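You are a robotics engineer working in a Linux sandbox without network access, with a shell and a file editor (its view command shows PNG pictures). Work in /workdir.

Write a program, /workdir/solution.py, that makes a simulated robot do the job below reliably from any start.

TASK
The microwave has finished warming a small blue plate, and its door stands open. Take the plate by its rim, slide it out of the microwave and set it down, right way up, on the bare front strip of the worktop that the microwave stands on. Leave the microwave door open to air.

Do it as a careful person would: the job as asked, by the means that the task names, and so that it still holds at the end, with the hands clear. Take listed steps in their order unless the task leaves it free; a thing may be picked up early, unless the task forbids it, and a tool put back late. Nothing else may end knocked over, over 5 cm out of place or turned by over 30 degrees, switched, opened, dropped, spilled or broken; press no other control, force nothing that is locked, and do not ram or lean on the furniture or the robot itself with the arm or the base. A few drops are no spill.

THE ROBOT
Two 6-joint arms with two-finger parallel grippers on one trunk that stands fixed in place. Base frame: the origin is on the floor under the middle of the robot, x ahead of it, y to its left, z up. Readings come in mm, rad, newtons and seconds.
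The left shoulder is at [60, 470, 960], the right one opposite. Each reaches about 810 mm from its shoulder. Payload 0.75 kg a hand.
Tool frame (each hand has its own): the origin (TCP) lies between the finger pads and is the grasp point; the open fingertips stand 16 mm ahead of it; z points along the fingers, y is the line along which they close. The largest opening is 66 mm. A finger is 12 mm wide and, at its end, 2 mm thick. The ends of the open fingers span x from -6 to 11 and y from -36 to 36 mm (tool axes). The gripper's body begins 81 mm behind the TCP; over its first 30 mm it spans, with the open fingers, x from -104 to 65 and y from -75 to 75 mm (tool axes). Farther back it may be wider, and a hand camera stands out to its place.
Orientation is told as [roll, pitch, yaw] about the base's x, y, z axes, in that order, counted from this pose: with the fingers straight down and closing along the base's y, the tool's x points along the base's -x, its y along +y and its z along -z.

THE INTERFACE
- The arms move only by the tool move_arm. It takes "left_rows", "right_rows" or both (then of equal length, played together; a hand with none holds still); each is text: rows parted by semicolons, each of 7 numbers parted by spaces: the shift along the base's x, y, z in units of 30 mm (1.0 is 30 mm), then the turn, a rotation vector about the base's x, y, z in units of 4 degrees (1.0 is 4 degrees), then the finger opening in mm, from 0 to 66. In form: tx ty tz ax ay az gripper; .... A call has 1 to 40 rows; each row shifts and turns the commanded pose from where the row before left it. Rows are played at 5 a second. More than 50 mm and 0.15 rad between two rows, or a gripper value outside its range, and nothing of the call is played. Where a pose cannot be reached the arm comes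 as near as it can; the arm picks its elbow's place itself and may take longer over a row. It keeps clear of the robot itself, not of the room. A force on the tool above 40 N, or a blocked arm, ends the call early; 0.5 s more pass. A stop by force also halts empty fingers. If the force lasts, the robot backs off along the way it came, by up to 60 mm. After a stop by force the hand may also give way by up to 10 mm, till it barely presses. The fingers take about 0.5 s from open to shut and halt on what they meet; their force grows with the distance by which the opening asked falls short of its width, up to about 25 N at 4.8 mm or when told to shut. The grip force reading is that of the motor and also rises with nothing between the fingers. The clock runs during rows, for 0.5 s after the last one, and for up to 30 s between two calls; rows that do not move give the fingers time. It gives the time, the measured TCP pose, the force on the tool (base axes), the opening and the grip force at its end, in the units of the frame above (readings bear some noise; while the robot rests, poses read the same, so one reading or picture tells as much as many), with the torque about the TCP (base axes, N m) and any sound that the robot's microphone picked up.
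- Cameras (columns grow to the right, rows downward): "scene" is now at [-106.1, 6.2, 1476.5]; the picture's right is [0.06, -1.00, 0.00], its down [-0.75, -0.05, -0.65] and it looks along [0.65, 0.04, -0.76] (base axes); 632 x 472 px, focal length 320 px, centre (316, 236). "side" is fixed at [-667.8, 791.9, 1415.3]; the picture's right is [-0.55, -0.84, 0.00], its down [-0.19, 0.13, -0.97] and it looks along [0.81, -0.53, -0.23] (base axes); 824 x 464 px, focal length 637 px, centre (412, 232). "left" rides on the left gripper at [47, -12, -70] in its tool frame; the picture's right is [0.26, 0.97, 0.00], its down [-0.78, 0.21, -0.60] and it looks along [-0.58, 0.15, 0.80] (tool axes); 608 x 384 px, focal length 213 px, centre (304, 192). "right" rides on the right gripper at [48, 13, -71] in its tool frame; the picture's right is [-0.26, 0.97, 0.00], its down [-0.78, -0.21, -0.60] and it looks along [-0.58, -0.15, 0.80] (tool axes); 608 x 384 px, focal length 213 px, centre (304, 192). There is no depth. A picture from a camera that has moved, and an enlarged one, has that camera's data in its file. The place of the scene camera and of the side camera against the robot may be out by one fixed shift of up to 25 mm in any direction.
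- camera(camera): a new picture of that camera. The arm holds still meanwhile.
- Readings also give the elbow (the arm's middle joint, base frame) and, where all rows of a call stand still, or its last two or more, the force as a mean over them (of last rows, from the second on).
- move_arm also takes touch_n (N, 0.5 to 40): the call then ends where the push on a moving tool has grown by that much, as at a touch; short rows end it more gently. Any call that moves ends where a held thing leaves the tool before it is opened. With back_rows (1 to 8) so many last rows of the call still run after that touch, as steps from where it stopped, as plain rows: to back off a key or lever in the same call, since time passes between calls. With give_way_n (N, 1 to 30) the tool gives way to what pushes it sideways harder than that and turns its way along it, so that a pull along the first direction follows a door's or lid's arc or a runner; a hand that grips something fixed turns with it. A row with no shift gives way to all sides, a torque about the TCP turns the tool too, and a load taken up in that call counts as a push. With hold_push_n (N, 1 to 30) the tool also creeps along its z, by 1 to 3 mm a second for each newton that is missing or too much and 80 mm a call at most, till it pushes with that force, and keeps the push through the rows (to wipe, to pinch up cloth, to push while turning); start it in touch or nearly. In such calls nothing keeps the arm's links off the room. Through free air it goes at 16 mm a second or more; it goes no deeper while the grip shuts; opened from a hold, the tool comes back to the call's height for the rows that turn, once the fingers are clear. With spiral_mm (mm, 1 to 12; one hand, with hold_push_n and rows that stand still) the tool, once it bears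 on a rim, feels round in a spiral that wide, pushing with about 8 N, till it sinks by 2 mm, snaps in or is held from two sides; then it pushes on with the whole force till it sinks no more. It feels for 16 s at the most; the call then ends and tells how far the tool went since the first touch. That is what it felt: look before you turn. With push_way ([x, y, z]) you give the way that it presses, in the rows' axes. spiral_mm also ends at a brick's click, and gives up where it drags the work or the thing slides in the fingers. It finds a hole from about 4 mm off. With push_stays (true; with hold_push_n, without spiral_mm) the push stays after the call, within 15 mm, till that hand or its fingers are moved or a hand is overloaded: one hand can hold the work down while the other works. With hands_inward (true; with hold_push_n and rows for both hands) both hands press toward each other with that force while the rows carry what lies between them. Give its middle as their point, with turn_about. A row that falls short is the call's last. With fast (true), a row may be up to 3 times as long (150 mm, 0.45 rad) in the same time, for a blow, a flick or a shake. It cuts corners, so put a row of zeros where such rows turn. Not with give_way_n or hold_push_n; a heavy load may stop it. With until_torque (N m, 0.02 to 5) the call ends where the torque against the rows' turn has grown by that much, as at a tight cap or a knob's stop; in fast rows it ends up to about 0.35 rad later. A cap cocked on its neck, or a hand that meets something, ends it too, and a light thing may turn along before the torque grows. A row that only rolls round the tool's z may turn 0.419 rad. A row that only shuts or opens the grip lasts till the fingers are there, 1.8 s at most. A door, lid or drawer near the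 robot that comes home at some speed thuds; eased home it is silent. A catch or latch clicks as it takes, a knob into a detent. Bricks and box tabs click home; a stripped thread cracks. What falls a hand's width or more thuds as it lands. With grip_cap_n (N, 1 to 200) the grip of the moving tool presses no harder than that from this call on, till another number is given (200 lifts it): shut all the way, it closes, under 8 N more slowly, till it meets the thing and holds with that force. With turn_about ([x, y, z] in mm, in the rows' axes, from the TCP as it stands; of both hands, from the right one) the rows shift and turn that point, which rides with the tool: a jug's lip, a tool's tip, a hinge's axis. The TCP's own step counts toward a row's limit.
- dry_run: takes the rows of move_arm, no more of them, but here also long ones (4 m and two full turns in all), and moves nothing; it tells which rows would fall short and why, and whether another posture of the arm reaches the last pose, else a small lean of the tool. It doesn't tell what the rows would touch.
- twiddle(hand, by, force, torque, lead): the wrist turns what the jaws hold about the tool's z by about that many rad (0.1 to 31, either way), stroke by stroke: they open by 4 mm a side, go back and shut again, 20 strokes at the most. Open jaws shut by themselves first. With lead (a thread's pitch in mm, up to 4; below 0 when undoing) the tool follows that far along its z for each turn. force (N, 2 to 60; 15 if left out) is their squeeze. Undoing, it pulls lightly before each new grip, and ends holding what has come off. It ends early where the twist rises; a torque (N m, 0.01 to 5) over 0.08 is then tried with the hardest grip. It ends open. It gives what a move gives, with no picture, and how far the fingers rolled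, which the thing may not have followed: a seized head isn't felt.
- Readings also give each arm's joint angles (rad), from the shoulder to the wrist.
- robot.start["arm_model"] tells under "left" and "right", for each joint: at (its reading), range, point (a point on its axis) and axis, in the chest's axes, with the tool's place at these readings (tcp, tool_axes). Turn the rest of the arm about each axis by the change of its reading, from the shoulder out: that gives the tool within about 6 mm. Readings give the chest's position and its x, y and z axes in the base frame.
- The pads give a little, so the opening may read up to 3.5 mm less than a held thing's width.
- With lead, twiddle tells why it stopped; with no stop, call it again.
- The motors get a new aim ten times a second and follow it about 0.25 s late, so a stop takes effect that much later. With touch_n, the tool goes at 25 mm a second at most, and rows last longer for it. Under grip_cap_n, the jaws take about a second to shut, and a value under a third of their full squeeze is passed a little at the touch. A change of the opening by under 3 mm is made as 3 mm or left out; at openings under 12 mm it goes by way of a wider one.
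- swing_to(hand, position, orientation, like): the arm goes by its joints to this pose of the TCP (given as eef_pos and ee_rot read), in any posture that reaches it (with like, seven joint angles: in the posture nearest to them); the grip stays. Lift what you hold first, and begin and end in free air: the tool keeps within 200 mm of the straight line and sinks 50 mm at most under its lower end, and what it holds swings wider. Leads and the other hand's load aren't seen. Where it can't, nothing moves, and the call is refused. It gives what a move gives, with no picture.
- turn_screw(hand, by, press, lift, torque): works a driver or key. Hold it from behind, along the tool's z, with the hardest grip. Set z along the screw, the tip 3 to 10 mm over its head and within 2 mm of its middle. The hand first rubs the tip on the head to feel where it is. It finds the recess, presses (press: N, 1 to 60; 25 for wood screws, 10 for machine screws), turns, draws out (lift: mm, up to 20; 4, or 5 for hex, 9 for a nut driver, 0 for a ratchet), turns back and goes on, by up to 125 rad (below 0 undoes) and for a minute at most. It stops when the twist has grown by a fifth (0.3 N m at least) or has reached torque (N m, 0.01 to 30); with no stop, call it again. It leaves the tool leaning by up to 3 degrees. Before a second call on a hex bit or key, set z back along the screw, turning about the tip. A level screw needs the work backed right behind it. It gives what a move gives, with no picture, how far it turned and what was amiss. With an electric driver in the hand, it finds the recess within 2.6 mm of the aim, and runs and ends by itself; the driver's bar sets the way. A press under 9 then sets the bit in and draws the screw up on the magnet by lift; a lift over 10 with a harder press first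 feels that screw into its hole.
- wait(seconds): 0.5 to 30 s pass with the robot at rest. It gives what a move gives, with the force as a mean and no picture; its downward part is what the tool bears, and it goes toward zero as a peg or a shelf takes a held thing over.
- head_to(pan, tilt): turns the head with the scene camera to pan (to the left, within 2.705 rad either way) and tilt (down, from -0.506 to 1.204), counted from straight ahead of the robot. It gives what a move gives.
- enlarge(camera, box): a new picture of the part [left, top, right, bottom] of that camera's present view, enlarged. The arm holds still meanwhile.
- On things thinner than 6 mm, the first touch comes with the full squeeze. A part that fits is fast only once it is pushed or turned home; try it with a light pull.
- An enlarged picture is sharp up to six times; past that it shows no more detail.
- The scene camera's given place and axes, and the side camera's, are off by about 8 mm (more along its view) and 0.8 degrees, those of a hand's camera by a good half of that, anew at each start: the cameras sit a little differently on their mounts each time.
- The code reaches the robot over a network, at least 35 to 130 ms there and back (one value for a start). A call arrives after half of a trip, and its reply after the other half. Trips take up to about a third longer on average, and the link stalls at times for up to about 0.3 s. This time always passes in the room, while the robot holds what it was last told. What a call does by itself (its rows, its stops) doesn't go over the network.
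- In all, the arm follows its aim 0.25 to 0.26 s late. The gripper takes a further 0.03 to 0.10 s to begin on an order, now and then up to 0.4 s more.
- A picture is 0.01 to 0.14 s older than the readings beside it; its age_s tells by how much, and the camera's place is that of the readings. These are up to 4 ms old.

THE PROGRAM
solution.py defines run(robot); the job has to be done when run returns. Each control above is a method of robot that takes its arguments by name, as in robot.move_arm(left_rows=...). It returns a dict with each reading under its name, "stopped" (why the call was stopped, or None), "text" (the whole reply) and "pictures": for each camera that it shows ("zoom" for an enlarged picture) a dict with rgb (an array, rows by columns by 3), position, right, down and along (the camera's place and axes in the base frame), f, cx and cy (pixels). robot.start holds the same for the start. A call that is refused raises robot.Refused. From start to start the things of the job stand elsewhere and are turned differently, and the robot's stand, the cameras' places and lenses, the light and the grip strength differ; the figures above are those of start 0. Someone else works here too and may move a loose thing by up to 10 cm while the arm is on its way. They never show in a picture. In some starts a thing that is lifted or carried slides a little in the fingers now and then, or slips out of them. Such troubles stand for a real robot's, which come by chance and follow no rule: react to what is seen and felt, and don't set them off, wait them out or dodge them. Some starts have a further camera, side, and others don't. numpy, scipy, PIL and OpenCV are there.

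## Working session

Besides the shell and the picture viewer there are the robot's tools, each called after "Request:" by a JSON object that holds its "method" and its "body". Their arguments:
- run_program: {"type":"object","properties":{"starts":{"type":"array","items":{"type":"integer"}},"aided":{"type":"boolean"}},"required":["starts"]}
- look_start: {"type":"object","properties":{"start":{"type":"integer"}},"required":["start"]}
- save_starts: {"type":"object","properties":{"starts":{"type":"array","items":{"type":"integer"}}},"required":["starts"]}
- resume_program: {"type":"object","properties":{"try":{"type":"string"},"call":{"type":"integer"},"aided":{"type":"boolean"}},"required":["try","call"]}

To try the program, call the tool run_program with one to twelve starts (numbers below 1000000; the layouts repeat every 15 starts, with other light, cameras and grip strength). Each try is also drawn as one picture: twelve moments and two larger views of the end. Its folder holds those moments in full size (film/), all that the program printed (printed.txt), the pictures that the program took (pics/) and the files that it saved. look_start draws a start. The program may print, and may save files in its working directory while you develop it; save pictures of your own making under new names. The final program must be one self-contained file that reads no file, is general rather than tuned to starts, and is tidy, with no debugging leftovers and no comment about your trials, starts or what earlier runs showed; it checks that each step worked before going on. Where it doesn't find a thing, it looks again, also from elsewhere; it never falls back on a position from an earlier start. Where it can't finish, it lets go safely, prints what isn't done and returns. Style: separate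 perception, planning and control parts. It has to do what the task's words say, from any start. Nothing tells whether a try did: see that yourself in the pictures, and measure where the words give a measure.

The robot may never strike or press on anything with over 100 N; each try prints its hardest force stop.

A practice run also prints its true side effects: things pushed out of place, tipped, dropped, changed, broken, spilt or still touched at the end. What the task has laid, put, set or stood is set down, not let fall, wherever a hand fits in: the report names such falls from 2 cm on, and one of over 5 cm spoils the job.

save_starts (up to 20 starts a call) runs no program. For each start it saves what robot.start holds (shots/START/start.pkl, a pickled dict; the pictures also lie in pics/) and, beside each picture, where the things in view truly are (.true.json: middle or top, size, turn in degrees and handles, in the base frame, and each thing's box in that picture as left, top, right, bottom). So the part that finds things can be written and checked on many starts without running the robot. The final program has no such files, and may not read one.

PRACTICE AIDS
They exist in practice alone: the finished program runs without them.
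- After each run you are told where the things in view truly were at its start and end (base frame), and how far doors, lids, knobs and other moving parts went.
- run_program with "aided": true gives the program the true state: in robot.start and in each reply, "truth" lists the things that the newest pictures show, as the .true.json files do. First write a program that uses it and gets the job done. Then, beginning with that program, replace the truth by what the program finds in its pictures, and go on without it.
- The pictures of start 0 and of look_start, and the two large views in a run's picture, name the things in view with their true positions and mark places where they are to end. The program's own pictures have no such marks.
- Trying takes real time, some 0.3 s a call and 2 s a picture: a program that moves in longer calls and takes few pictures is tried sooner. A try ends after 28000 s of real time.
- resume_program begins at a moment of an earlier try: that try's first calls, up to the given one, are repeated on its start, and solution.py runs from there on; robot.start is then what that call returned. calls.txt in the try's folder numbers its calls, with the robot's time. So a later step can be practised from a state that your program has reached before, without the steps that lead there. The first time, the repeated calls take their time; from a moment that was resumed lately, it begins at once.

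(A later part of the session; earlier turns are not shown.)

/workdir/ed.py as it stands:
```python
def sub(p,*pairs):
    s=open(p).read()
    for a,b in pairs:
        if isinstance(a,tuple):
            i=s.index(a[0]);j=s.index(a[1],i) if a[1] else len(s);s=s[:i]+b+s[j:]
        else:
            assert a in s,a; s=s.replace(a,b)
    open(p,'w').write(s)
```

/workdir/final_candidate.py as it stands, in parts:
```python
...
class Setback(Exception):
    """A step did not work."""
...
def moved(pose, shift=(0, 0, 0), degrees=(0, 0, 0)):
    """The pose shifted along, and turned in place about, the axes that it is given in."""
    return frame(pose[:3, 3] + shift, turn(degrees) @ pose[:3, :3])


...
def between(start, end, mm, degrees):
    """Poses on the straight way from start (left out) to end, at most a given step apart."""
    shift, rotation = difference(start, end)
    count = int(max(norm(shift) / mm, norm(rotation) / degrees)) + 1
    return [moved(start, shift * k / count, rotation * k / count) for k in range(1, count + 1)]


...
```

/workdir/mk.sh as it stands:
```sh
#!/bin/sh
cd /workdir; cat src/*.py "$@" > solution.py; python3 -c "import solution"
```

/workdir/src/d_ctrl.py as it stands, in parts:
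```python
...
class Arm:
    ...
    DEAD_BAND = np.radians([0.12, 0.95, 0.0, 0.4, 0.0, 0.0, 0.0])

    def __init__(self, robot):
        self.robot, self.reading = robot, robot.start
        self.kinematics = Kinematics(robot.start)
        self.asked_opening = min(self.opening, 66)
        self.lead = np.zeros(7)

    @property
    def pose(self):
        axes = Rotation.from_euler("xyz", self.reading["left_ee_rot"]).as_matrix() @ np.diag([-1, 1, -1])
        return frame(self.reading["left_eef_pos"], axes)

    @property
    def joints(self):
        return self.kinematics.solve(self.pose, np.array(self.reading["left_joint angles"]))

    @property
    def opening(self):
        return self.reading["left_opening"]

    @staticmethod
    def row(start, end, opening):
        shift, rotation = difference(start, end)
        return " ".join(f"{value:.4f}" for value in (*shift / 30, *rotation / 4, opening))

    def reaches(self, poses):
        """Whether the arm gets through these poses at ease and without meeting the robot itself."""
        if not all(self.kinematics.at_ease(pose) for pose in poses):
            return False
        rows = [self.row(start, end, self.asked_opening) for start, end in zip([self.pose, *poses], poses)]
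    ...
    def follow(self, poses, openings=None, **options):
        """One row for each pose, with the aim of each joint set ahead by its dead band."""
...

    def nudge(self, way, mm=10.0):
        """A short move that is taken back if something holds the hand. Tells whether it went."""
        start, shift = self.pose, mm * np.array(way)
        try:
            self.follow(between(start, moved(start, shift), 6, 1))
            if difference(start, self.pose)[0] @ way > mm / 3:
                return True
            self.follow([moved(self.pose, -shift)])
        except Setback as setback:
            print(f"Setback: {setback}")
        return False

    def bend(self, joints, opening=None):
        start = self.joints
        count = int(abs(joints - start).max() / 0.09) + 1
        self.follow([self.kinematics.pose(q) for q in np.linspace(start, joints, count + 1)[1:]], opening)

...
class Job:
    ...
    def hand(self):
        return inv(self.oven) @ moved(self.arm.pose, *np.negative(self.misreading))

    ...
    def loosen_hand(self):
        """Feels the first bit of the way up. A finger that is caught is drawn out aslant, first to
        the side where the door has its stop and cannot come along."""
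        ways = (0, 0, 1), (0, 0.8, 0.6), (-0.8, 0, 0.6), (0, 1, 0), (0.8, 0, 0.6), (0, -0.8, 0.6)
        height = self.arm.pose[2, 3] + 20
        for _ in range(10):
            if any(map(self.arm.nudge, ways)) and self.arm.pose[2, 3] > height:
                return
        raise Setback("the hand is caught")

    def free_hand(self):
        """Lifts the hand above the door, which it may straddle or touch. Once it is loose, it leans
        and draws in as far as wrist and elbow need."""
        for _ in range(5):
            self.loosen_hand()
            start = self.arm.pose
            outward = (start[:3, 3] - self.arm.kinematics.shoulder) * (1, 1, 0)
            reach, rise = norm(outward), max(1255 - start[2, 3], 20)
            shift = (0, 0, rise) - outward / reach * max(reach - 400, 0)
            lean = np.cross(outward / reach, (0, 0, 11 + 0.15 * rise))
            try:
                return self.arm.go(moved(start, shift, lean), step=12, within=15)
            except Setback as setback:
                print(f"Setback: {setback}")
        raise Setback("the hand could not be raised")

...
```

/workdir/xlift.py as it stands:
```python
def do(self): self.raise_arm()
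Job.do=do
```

Request:
{"method": "run_program", "body": {"starts": [311,310,13,1524,1555,1586,1573,0], "aided": true}}

```text
start 311: the program ran to its end; ended at 23 s after 18 calls; force stops 1, the hardest at 40 N; side effects: none; picture: runs/040_start311/film.png
truly, at the start (base frame, mm): side plate middle [675.0, 394.0, 964.0], turned -27.0 degrees; left worktop top [430.0, -600.0, 900.0], turned -90.0 degrees; soda maker head middle [399.0, -314.0, 1221.0], slid to 0.6 (shut 0.0, open 78.0); soda bottle middle [390.0, -314.0, 1010.0], turned -90.0 degrees; microwave door middle [298.0, 601.0, 1051.0], turned to 99.9 degrees (shut 0.0, open 100.0); soda maker middle [440.0, -314.0, 1085.0], turned -90.0 degrees; slice of bread middle [409.0, -109.0, 921.0]; bread board middle [410.0, -109.0, 907.0], turned -90.0 degrees; soda maker gas button middle [502.0, -314.0, 1273.0], slid to -0.0 (shut 0.0, open 3.0); sponge middle [400.0, 700.0, 916.0]; milk jug middle [420.0, -470.0, 950.0], turned -90.0 degrees; toaster browning dial middle [572.0, -144.0, 938.0], turned to 100.0 degrees (shut 0.0, open 250.0); toaster cancel button middle [575.0, -84.0, 938.0], slid to -0.0 (shut 0.0, open 2.0); microwave turntable middle [678.0, 388.0, 948.0], turned to -0.0 degrees (shut 0.0, open 90.0); microwave time dial middle [473.0, 152.0, 1057.0], turned to 0.0 degrees (shut 0.0, open 330.0); toaster lever middle [681.0, -114.0, 1026.0], slid to -0.0 (shut 0.0, open 76.0)
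truly, at the end (base frame, mm): side plate middle [675.0, 394.0, 964.0], turned -27.0 degrees; left worktop top [430.0, -600.0, 900.0], turned -90.0 degrees; soda maker head middle [399.0, -314.0, 1221.0], slid to 0.6 (shut 0.0, open 78.0); soda bottle middle [390.0, -314.0, 1010.0], turned -90.0 degrees; soda maker middle [440.0, -314.0, 1085.0], turned -90.0 degrees; microwave door middle [297.0, 581.0, 1051.0], turned to 93.7 degrees (shut 0.0, open 100.0); slice of bread middle [409.0, -109.0, 921.0]; bread board middle [410.0, -109.0, 907.0], turned -90.0 degrees; soda maker gas button middle [502.0, -314.0, 1273.0], slid to -0.0 (shut 0.0, open 3.0); milk jug middle [420.0, -470.0, 950.0], turned -90.0 degrees; toaster browning dial middle [572.0, -144.0, 938.0], turned to 100.0 degrees (shut 0.0, open 250.0); toaster cancel button middle [575.0, -84.0, 938.0], slid to -0.0 (shut 0.0, open 2.0); microwave time dial middle [473.0, 152.0, 1057.0], turned to 0.0 degrees (shut 0.0, open 330.0); toaster lever middle [681.0, -114.0, 1026.0], slid to -0.0 (shut 0.0, open 76.0); microwave start button middle [482.0, 130.0, 949.0], slid to -0.0 (shut 0.0, open 2.0)
truly, parts that move: soda maker head slides from 0 (shut) to 78 (open) mm: 0.6 at the start, 0.6 to 0.6 on the way, 0.6 at the end; microwave door turns from 0 (shut) to 100 (open) degrees: 99.9 at the start, 93.5 to 100 on the way, 93.7 at the end; soda maker gas button slides from 0 (shut) to 3 (open) mm: -0 at the start, -0 to -0 on the way, -0 at the end; toaster browning dial turns from 0 (shut) to 250 (open) degrees: 100 at the start, 100 to 100 on the way, 100 at the end; toaster cancel button slides from 0 (shut) to 2 (open) mm: -0 at the start, -0 to -0 on the way, -0 at the end; microwave turntable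 turns from 0 (shut) to 90 (open) degrees: -0 at the start, -0 to -0 on the way, -0 at the end; microwave time dial turns from 0 (shut) to 330 (open) degrees: 0 at the start, 0 to 0 on the way, 0 at the end; toaster lever slides from 0 (shut) to 76 (open) mm: -0 at the start, -0 to -0 on the way, -0 at the end
Setback: the arm was stopped: stopped in row 2 (left hand): the force on the tool passed its limit at 40 N (the readings are from after the stop); the commanded pose is now the measured one
Done: setting the plate on the worktop.
Done: taking the hand clear.

start 310: the program ran to its end; ended at 13 s after 6 calls; force stops 0; side effects: none; picture: runs/040_start310/film.png
truly, at the start (base frame, mm): side plate middle [716.0, 375.0, 964.0], turned 96.0 degrees; left worktop top [480.0, -650.0, 900.0], turned -90.0 degrees; soda maker head middle [449.0, -348.0, 1221.0], slid to 0.6 (shut 0.0, open 78.0); soda bottle middle [440.0, -348.0, 1010.0], turned -90.0 degrees; soda maker middle [490.0, -348.0, 1085.0], turned -90.0 degrees; microwave door middle [348.0, 551.0, 1051.0], turned to 100.0 degrees (shut 0.0, open 100.0); slice of bread middle [459.0, -143.0, 921.0]; soda maker gas button middle [552.0, -348.0, 1273.0], slid to -0.0 (shut 0.0, open 3.0); bread board middle [460.0, -143.0, 907.0], turned -90.0 degrees; sponge middle [450.0, 650.0, 916.0]; milk jug middle [470.0, -520.0, 950.0], turned -90.0 degrees; toaster browning dial middle [621.0, -178.0, 938.0], turned to 100.0 degrees (shut 0.0, open 250.0); microwave turntable middle [729.0, 337.0, 948.0], turned to -0.0 degrees (shut 0.0, open 90.0); microwave time dial middle [523.0, 101.0, 1057.0], turned to 0.0 degrees (shut 0.0, open 330.0); toaster lever middle [731.0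, -148.0, 1026.0], slid to -0.0 (shut 0.0, open 76.0); microwave start button middle [532.0, 79.0, 949.0], slid to -0.0 (shut 0.0, open 2.0)
truly, at the end (base frame, mm): side plate middle [716.0, 375.0, 964.0], turned 96.0 degrees; left worktop top [480.0, -650.0, 900.0], turned -90.0 degrees; soda maker head middle [449.0, -348.0, 1221.0], slid to 0.6 (shut 0.0, open 78.0); soda bottle middle [440.0, -348.0, 1010.0], turned -90.0 degrees; soda maker middle [490.0, -348.0, 1085.0], turned -90.0 degrees; microwave door middle [348.0, 551.0, 1051.0], turned to 100.0 degrees (shut 0.0, open 100.0); slice of bread middle [459.0, -143.0, 921.0]; soda maker gas button middle [552.0, -348.0, 1273.0], slid to -0.0 (shut 0.0, open 3.0); bread board middle [460.0, -143.0, 907.0], turned -90.0 degrees; milk jug middle [470.0, -520.0, 950.0], turned -90.0 degrees; toaster browning dial middle [621.0, -178.0, 938.0], turned to 100.0 degrees (shut 0.0, open 250.0); microwave time dial middle [523.0, 101.0, 1057.0], turned to 0.0 degrees (shut 0.0, open 330.0); toaster lever middle [731.0, -148.0, 1026.0], slid to -0.0 (shut 0.0, open 76.0); microwave start button middle [532.0, 79.0, 949.0], slid to -0.0 (shut 0.0, open 2.0)
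truly, parts that move: soda maker head slides from 0 (shut) to 78 (open) mm: 0.6 at the start, 0.6 to 0.6 on the way, 0.6 at the end; microwave door turns from 0 (shut) to 100 (open) degrees: 100 at the start, 100 to 100 on the way, 100 at the end; soda maker gas button slides from 0 (shut) to 3 (open) mm: -0 at the start, -0 to -0 on the way, -0 at the end; toaster browning dial turns from 0 (shut) to 250 (open) degrees: 100 at the start, 100 to 100 on the way, 100 at the end; microwave turntable turns from 0 (shut) to 90 (open) degrees: -0 at the start, -0 to -0 on the way, -0 at the end; microwave time dial turns from 0 (shut) to 330 (open) degrees: 0 at the start, 0 to 0 on the way, 0 at the end; toaster lever slides from 0 (shut) to 76 (open) mm: -0 at the start, -0 to -0 on the way, -0 at the end; microwave start button slides from 0 (shut) to 2 (open) mm: -0 at the start, -0 to -0 on the way, -0 at the end
Done: setting the plate on the worktop.
Done: taking the hand clear.

start 13: the program ran to its end; ended at 14 s after 7 calls; force stops 1, the hardest at 40 N; side effects: none; picture: runs/040_start13/film.png
truly, at the start (base frame, mm): side plate middle [729.0, 416.0, 964.0], turned -175.0 degrees; left worktop top [480.0, -600.0, 900.0], turned -90.0 degrees; microwave door middle [347.0, 601.0, 1051.0], turned to 99.7 degrees (shut 0.0, open 100.0); soda maker head middle [449.0, -280.0, 1221.0], slid to 0.5 (shut 0.0, open 78.0); soda bottle middle [440.0, -280.0, 1010.0], turned -90.0 degrees; soda maker middle [490.0, -280.0, 1085.0], turned -90.0 degrees; slice of bread middle [459.0, -75.0, 921.0]; bread board middle [460.0, -75.0, 907.0], turned -90.0 degrees; soda maker gas button middle [552.0, -280.0, 1273.0], slid to -0.0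 (shut 0.0, open 3.0); sponge middle [450.0, 700.0, 916.0]; milk jug middle [470.0, -470.0, 950.0], turned -90.0 degrees; toaster browning dial middle [622.0, -110.0, 938.0], turned to 100.0 degrees (shut 0.0, open 250.0); toaster cancel button middle [625.0, -50.0, 938.0], slid to -0.0 (shut 0.0, open 2.0); microwave time dial middle [523.0, 152.0, 1057.0], turned to 0.0 degrees (shut 0.0, open 330.0); microwave start button middle [532.0, 130.0, 949.0], slid to -0.0 (shut 0.0, open 2.0)
truly, at the end (base frame, mm): side plate middle [729.0, 416.0, 964.0], turned -175.0 degrees; left worktop top [480.0, -600.0, 900.0], turned -90.0 degrees; soda maker head middle [449.0, -280.0, 1221.0], slid to 0.5 (shut 0.0, open 78.0); soda bottle middle [440.0, -280.0, 1010.0], turned -90.0 degrees; soda maker middle [490.0, -280.0, 1085.0], turned -90.0 degrees; microwave door middle [348.0, 602.0, 1051.0], turned to 100.0 degrees (shut 0.0, open 100.0); slice of bread middle [459.0, -75.0, 921.0]; bread board middle [460.0, -75.0, 907.0], turned -90.0 degrees; soda maker gas button middle [552.0, -280.0, 1273.0], slid to -0.0 (shut 0.0, open 3.0); milk jug middle [470.0, -470.0, 950.0], turned -90.0 degrees; toaster browning dial middle [622.0, -110.0, 938.0], turned to 100.0 degrees (shut 0.0, open 250.0); toaster cancel button middle [625.0, -50.0, 938.0], slid to -0.0 (shut 0.0, open 2.0); microwave time dial middle [523.0, 152.0, 1057.0], turned to 0.0 degrees (shut 0.0, open 330.0); microwave start button middle [532.0, 130.0, 949.0], slid to -0.0 (shut 0.0, open 2.0)
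truly, parts that move: microwave door turns from 0 (shut) to 100 (open) degrees: 99.7 at the start, 99.6 to 100 on the way, 100 at the end; soda maker head slides from 0 (shut) to 78 (open) mm: 0.5 at the start, 0.5 to 0.5 on the way, 0.5 at the end; soda maker gas button slides from 0 (shut) to 3 (open) mm: -0 at the start, -0 to -0 on the way, -0 at the end; toaster browning dial turns from 0 (shut) to 250 (open) degrees: 100 at the start, 100 to 100 on the way, 100 at the end; toaster cancel button slides from 0 (shut) to 2 (open) mm: -0 at the start, -0 to -0 on the way, -0 at the end; microwave time dial turns from 0 (shut) to 330 (open) degrees: 0 at the start, 0 to 0 on the way, 0 at the end; microwave start button slides from 0 (shut) to 2 (open) mm: -0 at the start, -0 to -0 on the way, -0 at the end
Setback: the arm was stopped: stopped in row 2 (left hand): the force on the tool passed its limit at 40 N (the readings are from after the stop); the commanded pose is now the measured one
Done: setting the plate on the worktop.
Done: taking the hand clear.

start 1524: the program ran to its end; ended at 12 s after 6 calls; force stops 0; side effects: none; picture: runs/040_start1524/film.png
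truly, at the start (base frame, mm): side plate middle [760.0, 509.0, 964.0], turned 6.0 degrees; left worktop top [530.0, -500.0, 900.0], turned -90.0 degrees; microwave door middle [398.0, 701.0, 1051.0], turned to 100.0 degrees (shut 0.0, open 100.0); soda maker head middle [499.0, -202.0, 1221.0], slid to 0.6 (shut 0.0, open 78.0); soda bottle middle [490.0, -202.0, 1010.0], turned -90.0 degrees; sponge middle [500.0, 800.0, 916.0]; soda maker middle [540.0, -202.0, 1085.0], turned -90.0 degrees; slice of bread middle [509.0, 3.0, 921.0]; bread board middle [510.0, 3.0, 907.0], turned -90.0 degrees; soda maker gas button middle [602.0, -202.0, 1273.0], slid to -0.0 (shut 0.0, open 3.0); milk jug middle [520.0, -370.0, 950.0], turned -90.0 degrees
truly, at the end (base frame, mm): side plate middle [760.0, 509.0, 964.0], turned 6.0 degrees; left worktop top [530.0, -500.0, 900.0], turned -90.0 degrees; soda maker head middle [499.0, -202.0, 1221.0], slid to 0.6 (shut 0.0, open 78.0); soda bottle middle [490.0, -202.0, 1010.0], turned -90.0 degrees; microwave door middle [398.0, 701.0, 1051.0], turned to 100.0 degrees (shut 0.0, open 100.0); soda maker middle [540.0, -202.0, 1085.0], turned -90.0 degrees; slice of bread middle [509.0, 3.0, 921.0]; bread board middle [510.0, 3.0, 907.0], turned -90.0 degrees; soda maker gas button middle [602.0, -202.0, 1273.0], slid to -0.0 (shut 0.0, open 3.0); milk jug middle [520.0, -370.0, 950.0], turned -90.0 degrees
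truly, parts that move: microwave door turns from 0 (shut) to 100 (open) degrees: 100 at the start, 100 to 100 on the way, 100 at the end; soda maker head slides from 0 (shut) to 78 (open) mm: 0.6 at the start, 0.6 to 0.6 on the way, 0.6 at the end; soda maker gas button slides from 0 (shut) to 3 (open) mm: -0 at the start, -0 to -0 on the way, -0 at the end
Done: setting the plate on the worktop.
Done: taking the hand clear.

start 1555: the program ran to its end; ended at 13 s after 6 calls; force stops 0; side effects: none; picture: runs/040_start1555/film.png
truly, at the start (base frame, mm): side plate middle [716.0, 375.0, 964.0], turned 96.0 degrees; left worktop top [480.0, -650.0, 900.0], turned -90.0 degrees; microwave door middle [348.0, 551.0, 1051.0], turned to 100.0 degrees (shut 0.0, open 100.0); soda maker head middle [449.0, -348.0, 1221.0], slid to 0.5 (shut 0.0, open 78.0); sponge middle [450.0, 650.0, 916.0]; soda bottle middle [440.0, -348.0, 1010.0], turned -90.0 degrees; slice of bread middle [459.0, -143.0, 921.0]; soda maker middle [490.0, -348.0, 1085.0], turned -90.0 degrees; bread board middle [460.0, -143.0, 907.0], turned -90.0 degrees; soda maker gas button middle [552.0, -348.0, 1273.0], slid to -0.0 (shut 0.0, open 3.0); microwave time dial middle [523.0, 101.0, 1057.0], turned to 0.0 degrees (shut 0.0, open 330.0); toaster browning dial middle [621.0, -178.0, 938.0], turned to 100.0 degrees (shut 0.0, open 250.0); toaster cancel button middle [625.0, -118.0, 938.0], slid to -0.0 (shut 0.0, open 2.0); milk jug middle [470.0, -520.0, 950.0], turned -90.0 degrees; microwave start button middle [532.0, 79.0, 949.0], slid to -0.0 (shut 0.0, open 2.0); microwave turntable middle [729.0, 337.0, 948.0], turned to -0.0 degrees (shut 0.0, open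 90.0)
truly, at the end (base frame, mm): side plate middle [716.0, 375.0, 964.0], turned 96.0 degrees; left worktop top [480.0, -650.0, 900.0], turned -90.0 degrees; soda maker head middle [449.0, -348.0, 1221.0], slid to 0.5 (shut 0.0, open 78.0); soda bottle middle [440.0, -348.0, 1010.0], turned -90.0 degrees; microwave door middle [348.0, 551.0, 1051.0], turned to 100.0 degrees (shut 0.0, open 100.0); slice of bread middle [459.0, -143.0, 921.0]; soda maker middle [490.0, -348.0, 1085.0], turned -90.0 degrees; bread board middle [460.0, -143.0, 907.0], turned -90.0 degrees; soda maker gas button middle [552.0, -348.0, 1273.0], slid to -0.0 (shut 0.0, open 3.0); microwave time dial middle [523.0, 101.0, 1057.0], turned to 0.0 degrees (shut 0.0, open 330.0); toaster browning dial middle [621.0, -178.0, 938.0], turned to 100.0 degrees (shut 0.0, open 250.0); toaster cancel button middle [625.0, -118.0, 938.0], slid to -0.0 (shut 0.0, open 2.0); milk jug middle [470.0, -520.0, 950.0], turned -90.0 degrees; microwave start button middle [532.0, 79.0, 949.0], slid to -0.0 (shut 0.0, open 2.0)
truly, parts that move: microwave door turns from 0 (shut) to 100 (open) degrees: 100 at the start, 100 to 100 on the way, 100 at the end; soda maker head slides from 0 (shut) to 78 (open) mm: 0.5 at the start, 0.5 to 0.5 on the way, 0.5 at the end; soda maker gas button slides from 0 (shut) to 3 (open) mm: -0 at the start, -0 to -0 on the way, -0 at the end; microwave time dial turns from 0 (shut) to 330 (open) degrees: 0 at the start, 0 to 0 on the way, 0 at the end; toaster browning dial turns from 0 (shut) to 250 (open) degrees: 100 at the start, 100 to 100 on the way, 100 at the end; toaster cancel button slides from 0 (shut) to 2 (open) mm: -0 at the start, -0 to -0 on the way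, -0 at the end; microwave start button slides from 0 (shut) to 2 (open) mm: -0 at the start, -0 to -0 on the way, -0 at the end; microwave turntable turns from 0 (shut) to 90 (open) degrees: -0 at the start, -0 to -0 on the way, -0 at the end
Done: setting the plate on the worktop.
Done: taking the hand clear.

start 1586: the program ran to its end; ended at 12 s after 6 calls; force stops 0; side effects: none; picture: runs/040_start1586/film.png
truly, at the start (base frame, mm): side plate middle [675.0, 394.0, 964.0], turned -27.0 degrees; left worktop top [430.0, -600.0, 900.0], turned -90.0 degrees; microwave door middle [298.0, 602.0, 1051.0], turned to 100.0 degrees (shut 0.0, open 100.0); soda maker head middle [399.0, -314.0, 1221.0], slid to 0.5 (shut 0.0, open 78.0); soda bottle middle [390.0, -314.0, 1010.0], turned -90.0 degrees; soda maker middle [440.0, -314.0, 1085.0], turned -90.0 degrees; slice of bread middle [409.0, -109.0, 921.0]; bread board middle [410.0, -109.0, 907.0], turned -90.0 degrees; sponge middle [400.0, 700.0, 916.0]; milk jug middle [420.0, -470.0, 950.0], turned -90.0 degrees; toaster browning dial middle [571.0, -144.0, 938.0], turned to 100.0 degrees (shut 0.0, open 250.0); toaster cancel button middle [575.0, -84.0, 938.0], slid to -0.0 (shut 0.0, open 2.0); microwave time dial middle [473.0, 151.0, 1057.0], turned to 0.0 degrees (shut 0.0, open 330.0); toaster lever middle [681.0, -114.0, 1026.0], slid to -0.0 (shut 0.0, open 76.0); microwave start button middle [482.0, 129.0, 949.0], slid to -0.0 (shut 0.0, open 2.0); microwave turntable middle [679.0, 387.0, 948.0], turned to -0.0 degrees (shut 0.0, open 90.0)
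truly, at the end (base frame, mm): side plate middle [675.0, 394.0, 964.0], turned -27.0 degrees; left worktop top [430.0, -600.0, 900.0], turned -90.0 degrees; soda maker head middle [399.0, -314.0, 1221.0], slid to 0.5 (shut 0.0, open 78.0); soda bottle middle [390.0, -314.0, 1010.0], turned -90.0 degrees; soda maker middle [440.0, -314.0, 1085.0], turned -90.0 degrees; microwave door middle [298.0, 602.0, 1051.0], turned to 100.0 degrees (shut 0.0, open 100.0); slice of bread middle [409.0, -109.0, 921.0]; bread board middle [410.0, -109.0, 907.0], turned -90.0 degrees; toaster browning dial middle [571.0, -144.0, 938.0], turned to 100.0 degrees (shut 0.0, open 250.0); milk jug middle [420.0, -470.0, 950.0], turned -90.0 degrees; toaster cancel button middle [575.0, -84.0, 938.0], slid to -0.0 (shut 0.0, open 2.0); microwave time dial middle [473.0, 151.0, 1057.0], turned to 0.0 degrees (shut 0.0, open 330.0); toaster lever middle [681.0, -114.0, 1026.0], slid to -0.0 (shut 0.0, open 76.0); microwave start button middle [482.0, 129.0, 949.0], slid to -0.0 (shut 0.0, open 2.0)
truly, parts that move: microwave door turns from 0 (shut) to 100 (open) degrees: 100 at the start, 100 to 100 on the way, 100 at the end; soda maker head slides from 0 (shut) to 78 (open) mm: 0.5 at the start, 0.5 to 0.5 on the way, 0.5 at the end; toaster browning dial turns from 0 (shut) to 250 (open) degrees: 100 at the start, 100 to 100 on the way, 100 at the end; toaster cancel button slides from 0 (shut) to 2 (open) mm: -0 at the start, -0 to -0 on the way, -0 at the end; microwave time dial turns from 0 (shut) to 330 (open) degrees: 0 at the start, 0 to 0 on the way, 0 at the end; toaster lever slides from 0 (shut) to 76 (open) mm: -0 at the start, -0 to -0 on the way, -0 at the end; microwave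 start button slides from 0 (shut) to 2 (open) mm: -0 at the start, -0 to -0 on the way, -0 at the end; microwave turntable turns from 0 (shut) to 90 (open) degrees: -0 at the start, -0 to -0 on the way, -0 at the end
Done: setting the plate on the worktop.
Done: taking the hand clear.

start 1573: the program ran to its end; ended at 12 s after 6 calls; force stops 0; side effects: none; picture: runs/040_start1573/film.png
truly, at the start (base frame, mm): side plate middle [729.0, 416.0, 964.0], turned -175.0 degrees; left worktop top [480.0, -600.0, 900.0], turned -90.0 degrees; microwave door middle [348.0, 602.0, 1051.0], turned to 100.0 degrees (shut 0.0, open 100.0); soda maker head middle [449.0, -273.0, 1221.0], slid to 0.8 (shut 0.0, open 78.0); soda bottle middle [440.0, -273.0, 1010.0], turned -92.0 degrees; soda maker middle [490.0, -275.0, 1085.0], turned -92.0 degrees; sponge middle [450.0, 700.0, 916.0]; slice of bread middle [459.0, -75.0, 921.0]; soda maker gas button middle [552.0, -278.0, 1273.0], slid to -0.0 (shut 0.0, open 3.0); bread board middle [460.0, -75.0, 907.0], turned -90.0 degrees; milk jug middle [470.0, -470.0, 950.0], turned -90.0 degrees; toaster browning dial middle [622.0, -110.0, 938.0], turned to 100.0 degrees (shut 0.0, open 250.0); toaster cancel button middle [625.0, -50.0, 938.0], slid to -0.0 (shut 0.0, open 2.0); microwave time dial middle [523.0, 152.0, 1057.0], turned to 0.0 degrees (shut 0.0, open 330.0); microwave stop button middle [532.0, 174.0, 949.0], slid to -0.0 (shut 0.0, open 2.0)
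truly, at the end (base frame, mm): side plate middle [729.0, 416.0, 964.0], turned -175.0 degrees; left worktop top [480.0, -600.0, 900.0], turned -90.0 degrees; soda maker head middle [449.0, -273.0, 1221.0], slid to 0.8 (shut 0.0, open 78.0); soda bottle middle [440.0, -273.0, 1010.0], turned -92.0 degrees; microwave door middle [348.0, 602.0, 1051.0], turned to 100.0 degrees (shut 0.0, open 100.0); soda maker middle [490.0, -275.0, 1085.0], turned -92.0 degrees; slice of bread middle [459.0, -75.0, 921.0]; soda maker gas button middle [552.0, -278.0, 1273.0], slid to -0.0 (shut 0.0, open 3.0); bread board middle [460.0, -75.0, 907.0], turned -90.0 degrees; milk jug middle [470.0, -470.0, 950.0], turned -90.0 degrees; toaster browning dial middle [622.0, -110.0, 938.0], turned to 100.0 degrees (shut 0.0, open 250.0); toaster cancel button middle [625.0, -50.0, 938.0], slid to -0.0 (shut 0.0, open 2.0); microwave time dial middle [523.0, 152.0, 1057.0], turned to 0.0 degrees (shut 0.0, open 330.0)
truly, parts that move: microwave door turns from 0 (shut) to 100 (open) degrees: 100 at the start, 100 to 100 on the way, 100 at the end; soda maker head slides from 0 (shut) to 78 (open) mm: 0.8 at the start, 0.8 to 0.8 on the way, 0.8 at the end; soda maker gas button slides from 0 (shut) to 3 (open) mm: -0 at the start, -0 to -0 on the way, -0 at the end; toaster browning dial turns from 0 (shut) to 250 (open) degrees: 100 at the start, 100 to 100 on the way, 100 at the end; toaster cancel button slides from 0 (shut) to 2 (open) mm: -0 at the start, -0 to -0 on the way, -0 at the end; microwave time dial turns from 0 (shut) to 330 (open) degrees: 0 at the start, 0 to 0 on the way, 0 at the end; microwave stop button slides from 0 (shut) to 2 (open) mm: -0 at the start, -0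 to -0 on the way, -0 at the end
Done: setting the plate on the worktop.
Done: taking the hand clear.

start 0: the program ran to its end; ended at 17 s after 18 calls; force stops 0; side effects: none; picture: runs/040_start0/film.png
truly, at the start (base frame, mm): side plate middle [718.0, 475.0, 964.0], turned 171.0 degrees; left worktop top [480.0, -550.0, 900.0], turned -90.0 degrees; microwave door middle [348.0, 652.0, 1051.0], turned to 100.0 degrees (shut 0.0, open 100.0); soda maker head middle [449.0, -290.0, 1220.0], slid to 1.8 (shut 0.0, open 78.0); soda bottle middle [440.0, -290.0, 1010.0], turned -90.0 degrees; slice of bread middle [459.0, -85.0, 921.0]; soda maker middle [490.0, -290.0, 1085.0], turned -90.0 degrees; bread board middle [460.0, -85.0, 907.0], turned -90.0 degrees; soda maker gas button middle [552.0, -290.0, 1273.0], slid to -0.0 (shut 0.0, open 3.0); milk jug middle [470.0, -420.0, 950.0], turned -90.0 degrees; sponge middle [450.0, 750.0, 916.0]; toaster browning dial middle [622.0, -120.0, 938.0], turned to 100.0 degrees (shut 0.0, open 250.0); toaster cancel button middle [625.0, -60.0, 938.0], slid to -0.0 (shut 0.0, open 2.0); microwave time dial middle [523.0, 202.0, 1057.0], turned to 0.0 degrees (shut 0.0, open 330.0); toaster lever middle [731.0, -90.0, 1026.0], slid to -0.0 (shut 0.0, open 76.0)
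truly, at the end (base frame, mm): side plate middle [718.0, 475.0, 964.0], turned 171.0 degrees; left worktop top [480.0, -550.0, 900.0], turned -90.0 degrees; microwave door middle [348.0, 652.0, 1051.0], turned to 100.0 degrees (shut 0.0, open 100.0); soda maker head middle [449.0, -290.0, 1220.0], slid to 1.8 (shut 0.0, open 78.0); soda bottle middle [440.0, -290.0, 1010.0], turned -90.0 degrees; slice of bread middle [459.0, -85.0, 921.0]; soda maker middle [490.0, -290.0, 1085.0], turned -90.0 degrees; bread board middle [460.0, -85.0, 907.0], turned -90.0 degrees; soda maker gas button middle [552.0, -290.0, 1273.0], slid to -0.0 (shut 0.0, open 3.0); milk jug middle [470.0, -420.0, 950.0], turned -90.0 degrees; toaster browning dial middle [622.0, -120.0, 938.0], turned to 100.0 degrees (shut 0.0, open 250.0); sponge middle [450.0, 750.0, 916.0]; toaster cancel button middle [625.0, -60.0, 938.0], slid to -0.0 (shut 0.0, open 2.0); microwave time dial middle [523.0, 202.0, 1057.0], turned to 0.0 degrees (shut 0.0, open 330.0); toaster lever middle [731.0, -90.0, 1026.0], slid to -0.0 (shut 0.0, open 76.0)
truly, parts that move: microwave door turns from 0 (shut) to 100 (open) degrees: 100 at the start, 100 to 100 on the way, 100 at the end; soda maker head slides from 0 (shut) to 78 (open) mm: 1.8 at the start, 1.8 to 1.8 on the way, 1.8 at the end; soda maker gas button slides from 0 (shut) to 3 (open) mm: -0 at the start, -0 to -0 on the way, -0 at the end; toaster browning dial turns from 0 (shut) to 250 (open) degrees: 100 at the start, 100 to 100 on the way, 100 at the end; toaster cancel button slides from 0 (shut) to 2 (open) mm: -0 at the start, -0 to -0 on the way, -0 at the end; microwave time dial turns from 0 (shut) to 330 (open) degrees: 0 at the start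, 0 to 0 on the way, 0 at the end; toaster lever slides from 0 (shut) to 76 (open) mm: -0 at the start, -0 to -0 on the way, -0 at the end
NOT done: setting the plate on the worktop (the hand is caught).
Done: taking the hand clear.
```

```bash
cd /workdir && for s in 311 310 13 1524 1555 1586 1573 0; do echo == $s; grep move $(ls -d runs/*_start$s | tail -1)/trace.txt | head -n -2 | sed 's/TRUE.*//; s/  */ /g' | cut -c1-130; done
```

```text
== 311
1 move 2 [ 435.9 525.3 1197.4 7.9 61.9 -20.8] F [-23 -5 -32] g 63.8 0 q [0.0, 1.45] 
2 move 1 [ 432.5 526.7 1195.7 9.2 61. -19.8] F [15 2 14] g 65.8 0 q [-0.01, 1.42] 
3 move 2 [ 434.5 527.1 1196.7 6.7 61.5 -20.7] F [-22 -10 -22] g 63.4 0 q [0.02, 1.44] 
4 move 1 [ 433.5 525.8 1196. 9. 61.1 -20. ] F [12 2 12] g 65.5 0 q [-0.01, 1.42] 
5 move 2 [ 432.9 525.7 1196.4 8.5 61.1 -20.1] F [16 0 -5] g 65.8 0 q [0.0, 1.43] 
6 move 1 [ 433.5 525.7 1195.7 8.6 61.1 -20. ] F [-3 -2 8] g 65.0 0 q [-0.0, 1.42] 
7 move 2 [ 433.3 527.4 1196.2 6.4 61.1 -20.5] F [-16 -12 -11] g 64.1 0 q [0.03, 1.43] 
8 move 1 [ 433.7 525.4 1196.2 8. 61. -20.3] F [11 3 10] g 65.5 0 q [0.0, 1.42] 
9 move 2 [ 438.7 523.3 1197.3 7.6 61.7 -21.3] F [-30 -6 -26] g 62.9 0 q [0.0, 1.44] 
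10 move 2 [ 438.2 522.9 1197.5 7.3 62.4 -21.1] F [ 6 -1 13] g 64.6 0 q [0.01, 1.46] stopped in row 2 (left hand): the force on the
11 move 2 [ 438.9 523.4 1198.4 5.3 62.5 -21.7] F [-23 -11 -23] g 63.4 0 q [0.03, 1.47] stops so far: 1, the hardest at 40 N 
12 move 1 [ 438. 522.6 1197.7 7.1 62.1 -21.2] F [11 1 12] g 65.3 0 q [0.01, 1.46] stops so far: 1, the hardest at 40 N 
13 move 2 [ 433.4 522.9 1203.7 7.6 61.3 -21.6] F [10 1 5] g 65.8 0 q [0.0, 1.46] stops so far: 1, the hardest at 40 N 
14 move 2 [ 431.4 523.6 1210.4 7.5 62. -21.2] F [-12 -4 -14] g 65.8 0 q [0.01, 1.5] stops so far: 1, the hardest at 40 N 
15 move 2 [ 433.3 523.8 1220.5 7.5 62. -21.2] F [-12 -3 -15] g 65.8 0 q [0.01, 1.53] stops so far: 1, the hardest at 40 N 
16 move 6 [ 429.9 525.1 1258.2 7.8 46.1 -32.1] F [12 4 14] g 65.8 0 q [0.01, 1.28] stops so far: 1, the hardest at 40 N 
== 310
1 move 2 [ 538.4 538. 1214.1 5.7 50.7 -37.4] F [-17 -3 -17] g 65.9 0 q [0.04, 1.28] 
2 move 2 [ 538.3 537.6 1224.2 5.6 50.7 -37.4] F [-18 -3 -17] g 65.9 0 q [0.04, 1.32] 
3 move 2 [ 539. 537.8 1234.4 5.7 50.7 -37.4] F [-18 -4 -19] g 65.9 0 q [0.04, 1.36] 
4 move 8 [ 453.5 526.9 1261.3 6.4 36.6 -50.2] F [12 2 13] g 65.9 0 q [0.05, 1.04] 
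== 13
1 move 2 [ 379.4 545.5 1198.6 -7.5 64.1 -23.2] F [ 4 2 11] g 64.8 0 q [0.21, 1.56] stopped in row 2 (left hand): the force on the 
2 move 2 [ 380.2 549.3 1201. -9.6 64.3 -23.5] F [-10 -5 -11] g 65.7 0 q [0.23, 1.58] stops so far: 1, the hardest at 40 N 
3 move 2 [ 382.3 553.4 1211.8 -7.9 64. -23.5] F [-10 -5 -15] g 65.7 0 q [0.22, 1.61] stops so far: 1, the hardest at 40 N 
4 move 2 [ 382.6 554.1 1219.9 -8. 64. -23.5] F [-10 -5 -16] g 65.7 0 q [0.22, 1.63] stops so far: 1, the hardest at 40 N 
5 move 6 [ 378.5 553.7 1258.4 0. 48.6 -33.2] F [11 3 14] g 65.7 0 q [0.27, 1.42] stops so far: 1, the hardest at 40 N 
== 1524
1 move 2 [ 352.5 654.6 1193.4 21.3 80.3 -8.2] F [-11 -8 -14] g 65.7 0 q [0.04, 1.84] 
2 move 2 [ 352.3 654.5 1203.2 21.2 80.3 -8.2] F [-11 -8 -16] g 65.7 0 q [0.04, 1.88] 
3 move 2 [ 352.8 654.8 1213.2 21.6 80.4 -8.1] F [-11 -7 -17] g 65.7 0 q [0.04, 1.92] 
4 move 6 [ 350.9 654.2 1256.6 28.4 63.8 -20. ] F [12 7 16] g 65.7 0 q [0.04, 1.72] 
== 1555
1 move 2 [ 411.1 556. 1140.7 -61. 87.1 -2. ] F [-16 -6 -15] g 66.0 0 q [0.05, 1.84] 
2 move 2 [ 412.3 555.9 1150.8 -63.3 87. -2. ] F [-17 -5 -16] g 66.0 0 q [0.05, 1.88] 
3 move 2 [ 412.2 556. 1161.7 -59.4 87. -2.1] F [-18 -4 -16] g 66.0 0 q [0.05, 1.92] 
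4 move 9 [ 411.3 555.9 1257. 7.7 63.9 -24. ] F [ 2 -1 -3] g 66.0 0 q [0.06, 1.73] 
== 1586
1 move 2 [ 322.5 523.3 1163.1 -22.6 81.7 -8.3] F [-10 -3 -12] g 64.8 0 q [0.09, 1.79] 
2 move 2 [ 323.1 523.8 1172.7 -22.4 81.7 -8.3] F [-10 -2 -13] g 64.8 0 q [0.09, 1.82] 
3 move 2 [ 322.8 523.8 1182.6 -23. 81.8 -8.2] F [ -8 -2 -14] g 64.8 0 q [0.09, 1.85] 
4 move 8 [ 320.5 523.2 1256.9 2.1 61.3 -26. ] F [ 3 0 -5] g 64.8 0 q [0.12, 1.7] 
== 1573
1 move 2 [ 324.4 525.6 1131.6 -77.2 88.2 -1. ] F [-12 -3 -14] g 65.5 0 q [0.03, 1.79] 
2 move 2 [ 324.6 526. 1142. -77.7 88.3 -1. ] F [-11 -3 -12] g 65.9 0 q [0.03, 1.83] 
3 move 2 [ 324.6 525.8 1151.5 -76.7 88.3 -1. ] F [-11 -4 -13] g 65.9 0 q [0.03, 1.86] 
4 move 9 [ 321.6 526.4 1257.8 8.2 63.6 -22.6] F [ 1 -2 -8] g 65.9 0 q [0.04, 1.74] 
== 0
1 move 2 [ 273.7 645.5 1225.8 -141.8 88.3 1.3] F [-10 -8 -17] g 65.9 0 q [-0.0, 2.17] 
2 move 2 [ 273.5 644.8 1233.6 -139.3 88.9 0.8] F [-10 -10 -18] g 65.9 0 q [0.0, 2.19] 
3 move 2 [ 273.5 644.8 1233.6 -139.3 88.9 0.8] F [-10 -9 -19] g 65.9 0 q [0.0, 2.19] left hand out of reach, approached as far as 
4 move 1 [ 272. 644.3 1224.7 -146.1 88.6 1.2] F [10 10 16] g 65.9 0 q [-0.0, 2.16] 
5 move 2 [ 272.6 653.4 1228.6 -143. 89.1 0.7] F [-10 -9 -18] g 65.9 0 q [-0.0, 2.16] 
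6 move 2 [ 272.3 653.2 1233.7 -143. 89.1 0.7] F [-10 -9 -19] g 65.9 0 q [-0.0, 2.19] left hand out of reach, approached as far as 
7 move 2 [ 272.2 653.3 1234.9 -143. 89.1 0.7] F [-10 -9 -18] g 65.9 0 q [-0.0, 2.19] left hand out of reach, approached as far as 
8 move 1 [ 271. 652. 1225.8 -140.5 89.2 0.6] F [12 9 16] g 65.9 0 q [-0.0, 2.15] 
9 move 2 [ 273.6 661.7 1230.9 -144.2 89.5 0.4] F [-10 -10 -18] g 65.9 0 q [-0.0, 2.17] 
10 move 2 [ 272.7 661.3 1235.2 -144.2 89.5 0.4] F [-10 -10 -18] g 65.9 0 q [-0.0, 2.19] left hand out of reach, approached as far 
11 move 2 [ 273.2 662.1 1236.3 -148.9 89.7 0.3] F [-10 -9 -18] g 65.9 0 q [-0.0, 2.19] left hand out of reach, approached as far a
12 move 1 [ 271.1 660.4 1228.4 -153.4 89.4 0.6] F [12 10 17] g 65.9 0 q [-0.0, 2.16] 
13 move 2 [ 272.4 669.2 1231.9 0. 90. 0. ] F [-10 -10 -18] g 65.9 0 q [0.0, 2.17] 
14 move 2 [ 272.4 669.7 1235.9 -116.3 89.9 0.1] F [ -9 -10 -18] g 65.9 0 q [0.0, 2.19] left hand out of reach, approached as far a
15 move 2 [ 272.4 669.8 1237. 0. 90. 0. ] F [-10 -10 -19] g 65.9 0 q [0.0, 2.19] left hand out of reach, approached as far as the 
16 move 1 [ 271. 668.3 1228.7 0. 90. 0. ] F [10 11 18] g 65.9 0 q [0.0, 2.15] 
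```

```bash
cd /workdir && cat > t.py <<'EOF'
from ed import sub
sub('src/d_ctrl.py',
 (("    def nudge(self, way","    def bend("),'''    def nudge(self, shift):
        """A short move upward that is taken back if something holds the hand. Tells whether it rose."""
        start = self.pose
        try:
            self.follow(between(start, moved(start, shift), 6, 1))
            if self.pose[2, 3] - start[2, 3] > shift[2] / 3:
                return True
            self.follow([moved(self.pose, np.negative(shift))])
        except Setback as setback:
            print(f"Setback: {setback}")
        return False

'''),
 ('''    @staticmethod
    def row(''','''    @property
    def wrist_room(self):
        """How much farther the wrist can bend down (rad)."""
        return self.kinematics.limits[1, 5] - self.joints[5]

    @staticmethod
    def row('''),
 (("        ways = (0, 0, 1)","    def free_hand"),
'''        shifts = (0, 0, 9), (0, 7, 6), (-7, 0, 6), (7, 0, 6), (0, -7, 6)
        height = self.arm.pose[2, 3] + 20
        for _ in range(15):
            if self.arm.pose[2, 3] > height or self.arm.wrist_room < 0.05:
                return
            for shift in shifts:
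                if self.arm.nudge(shift):
                    break
        raise Setback("the hand is caught")

'''))
EOF
python3 t.py && ./mk.sh xlift.py wrap.py
```

```text
(no output)
```

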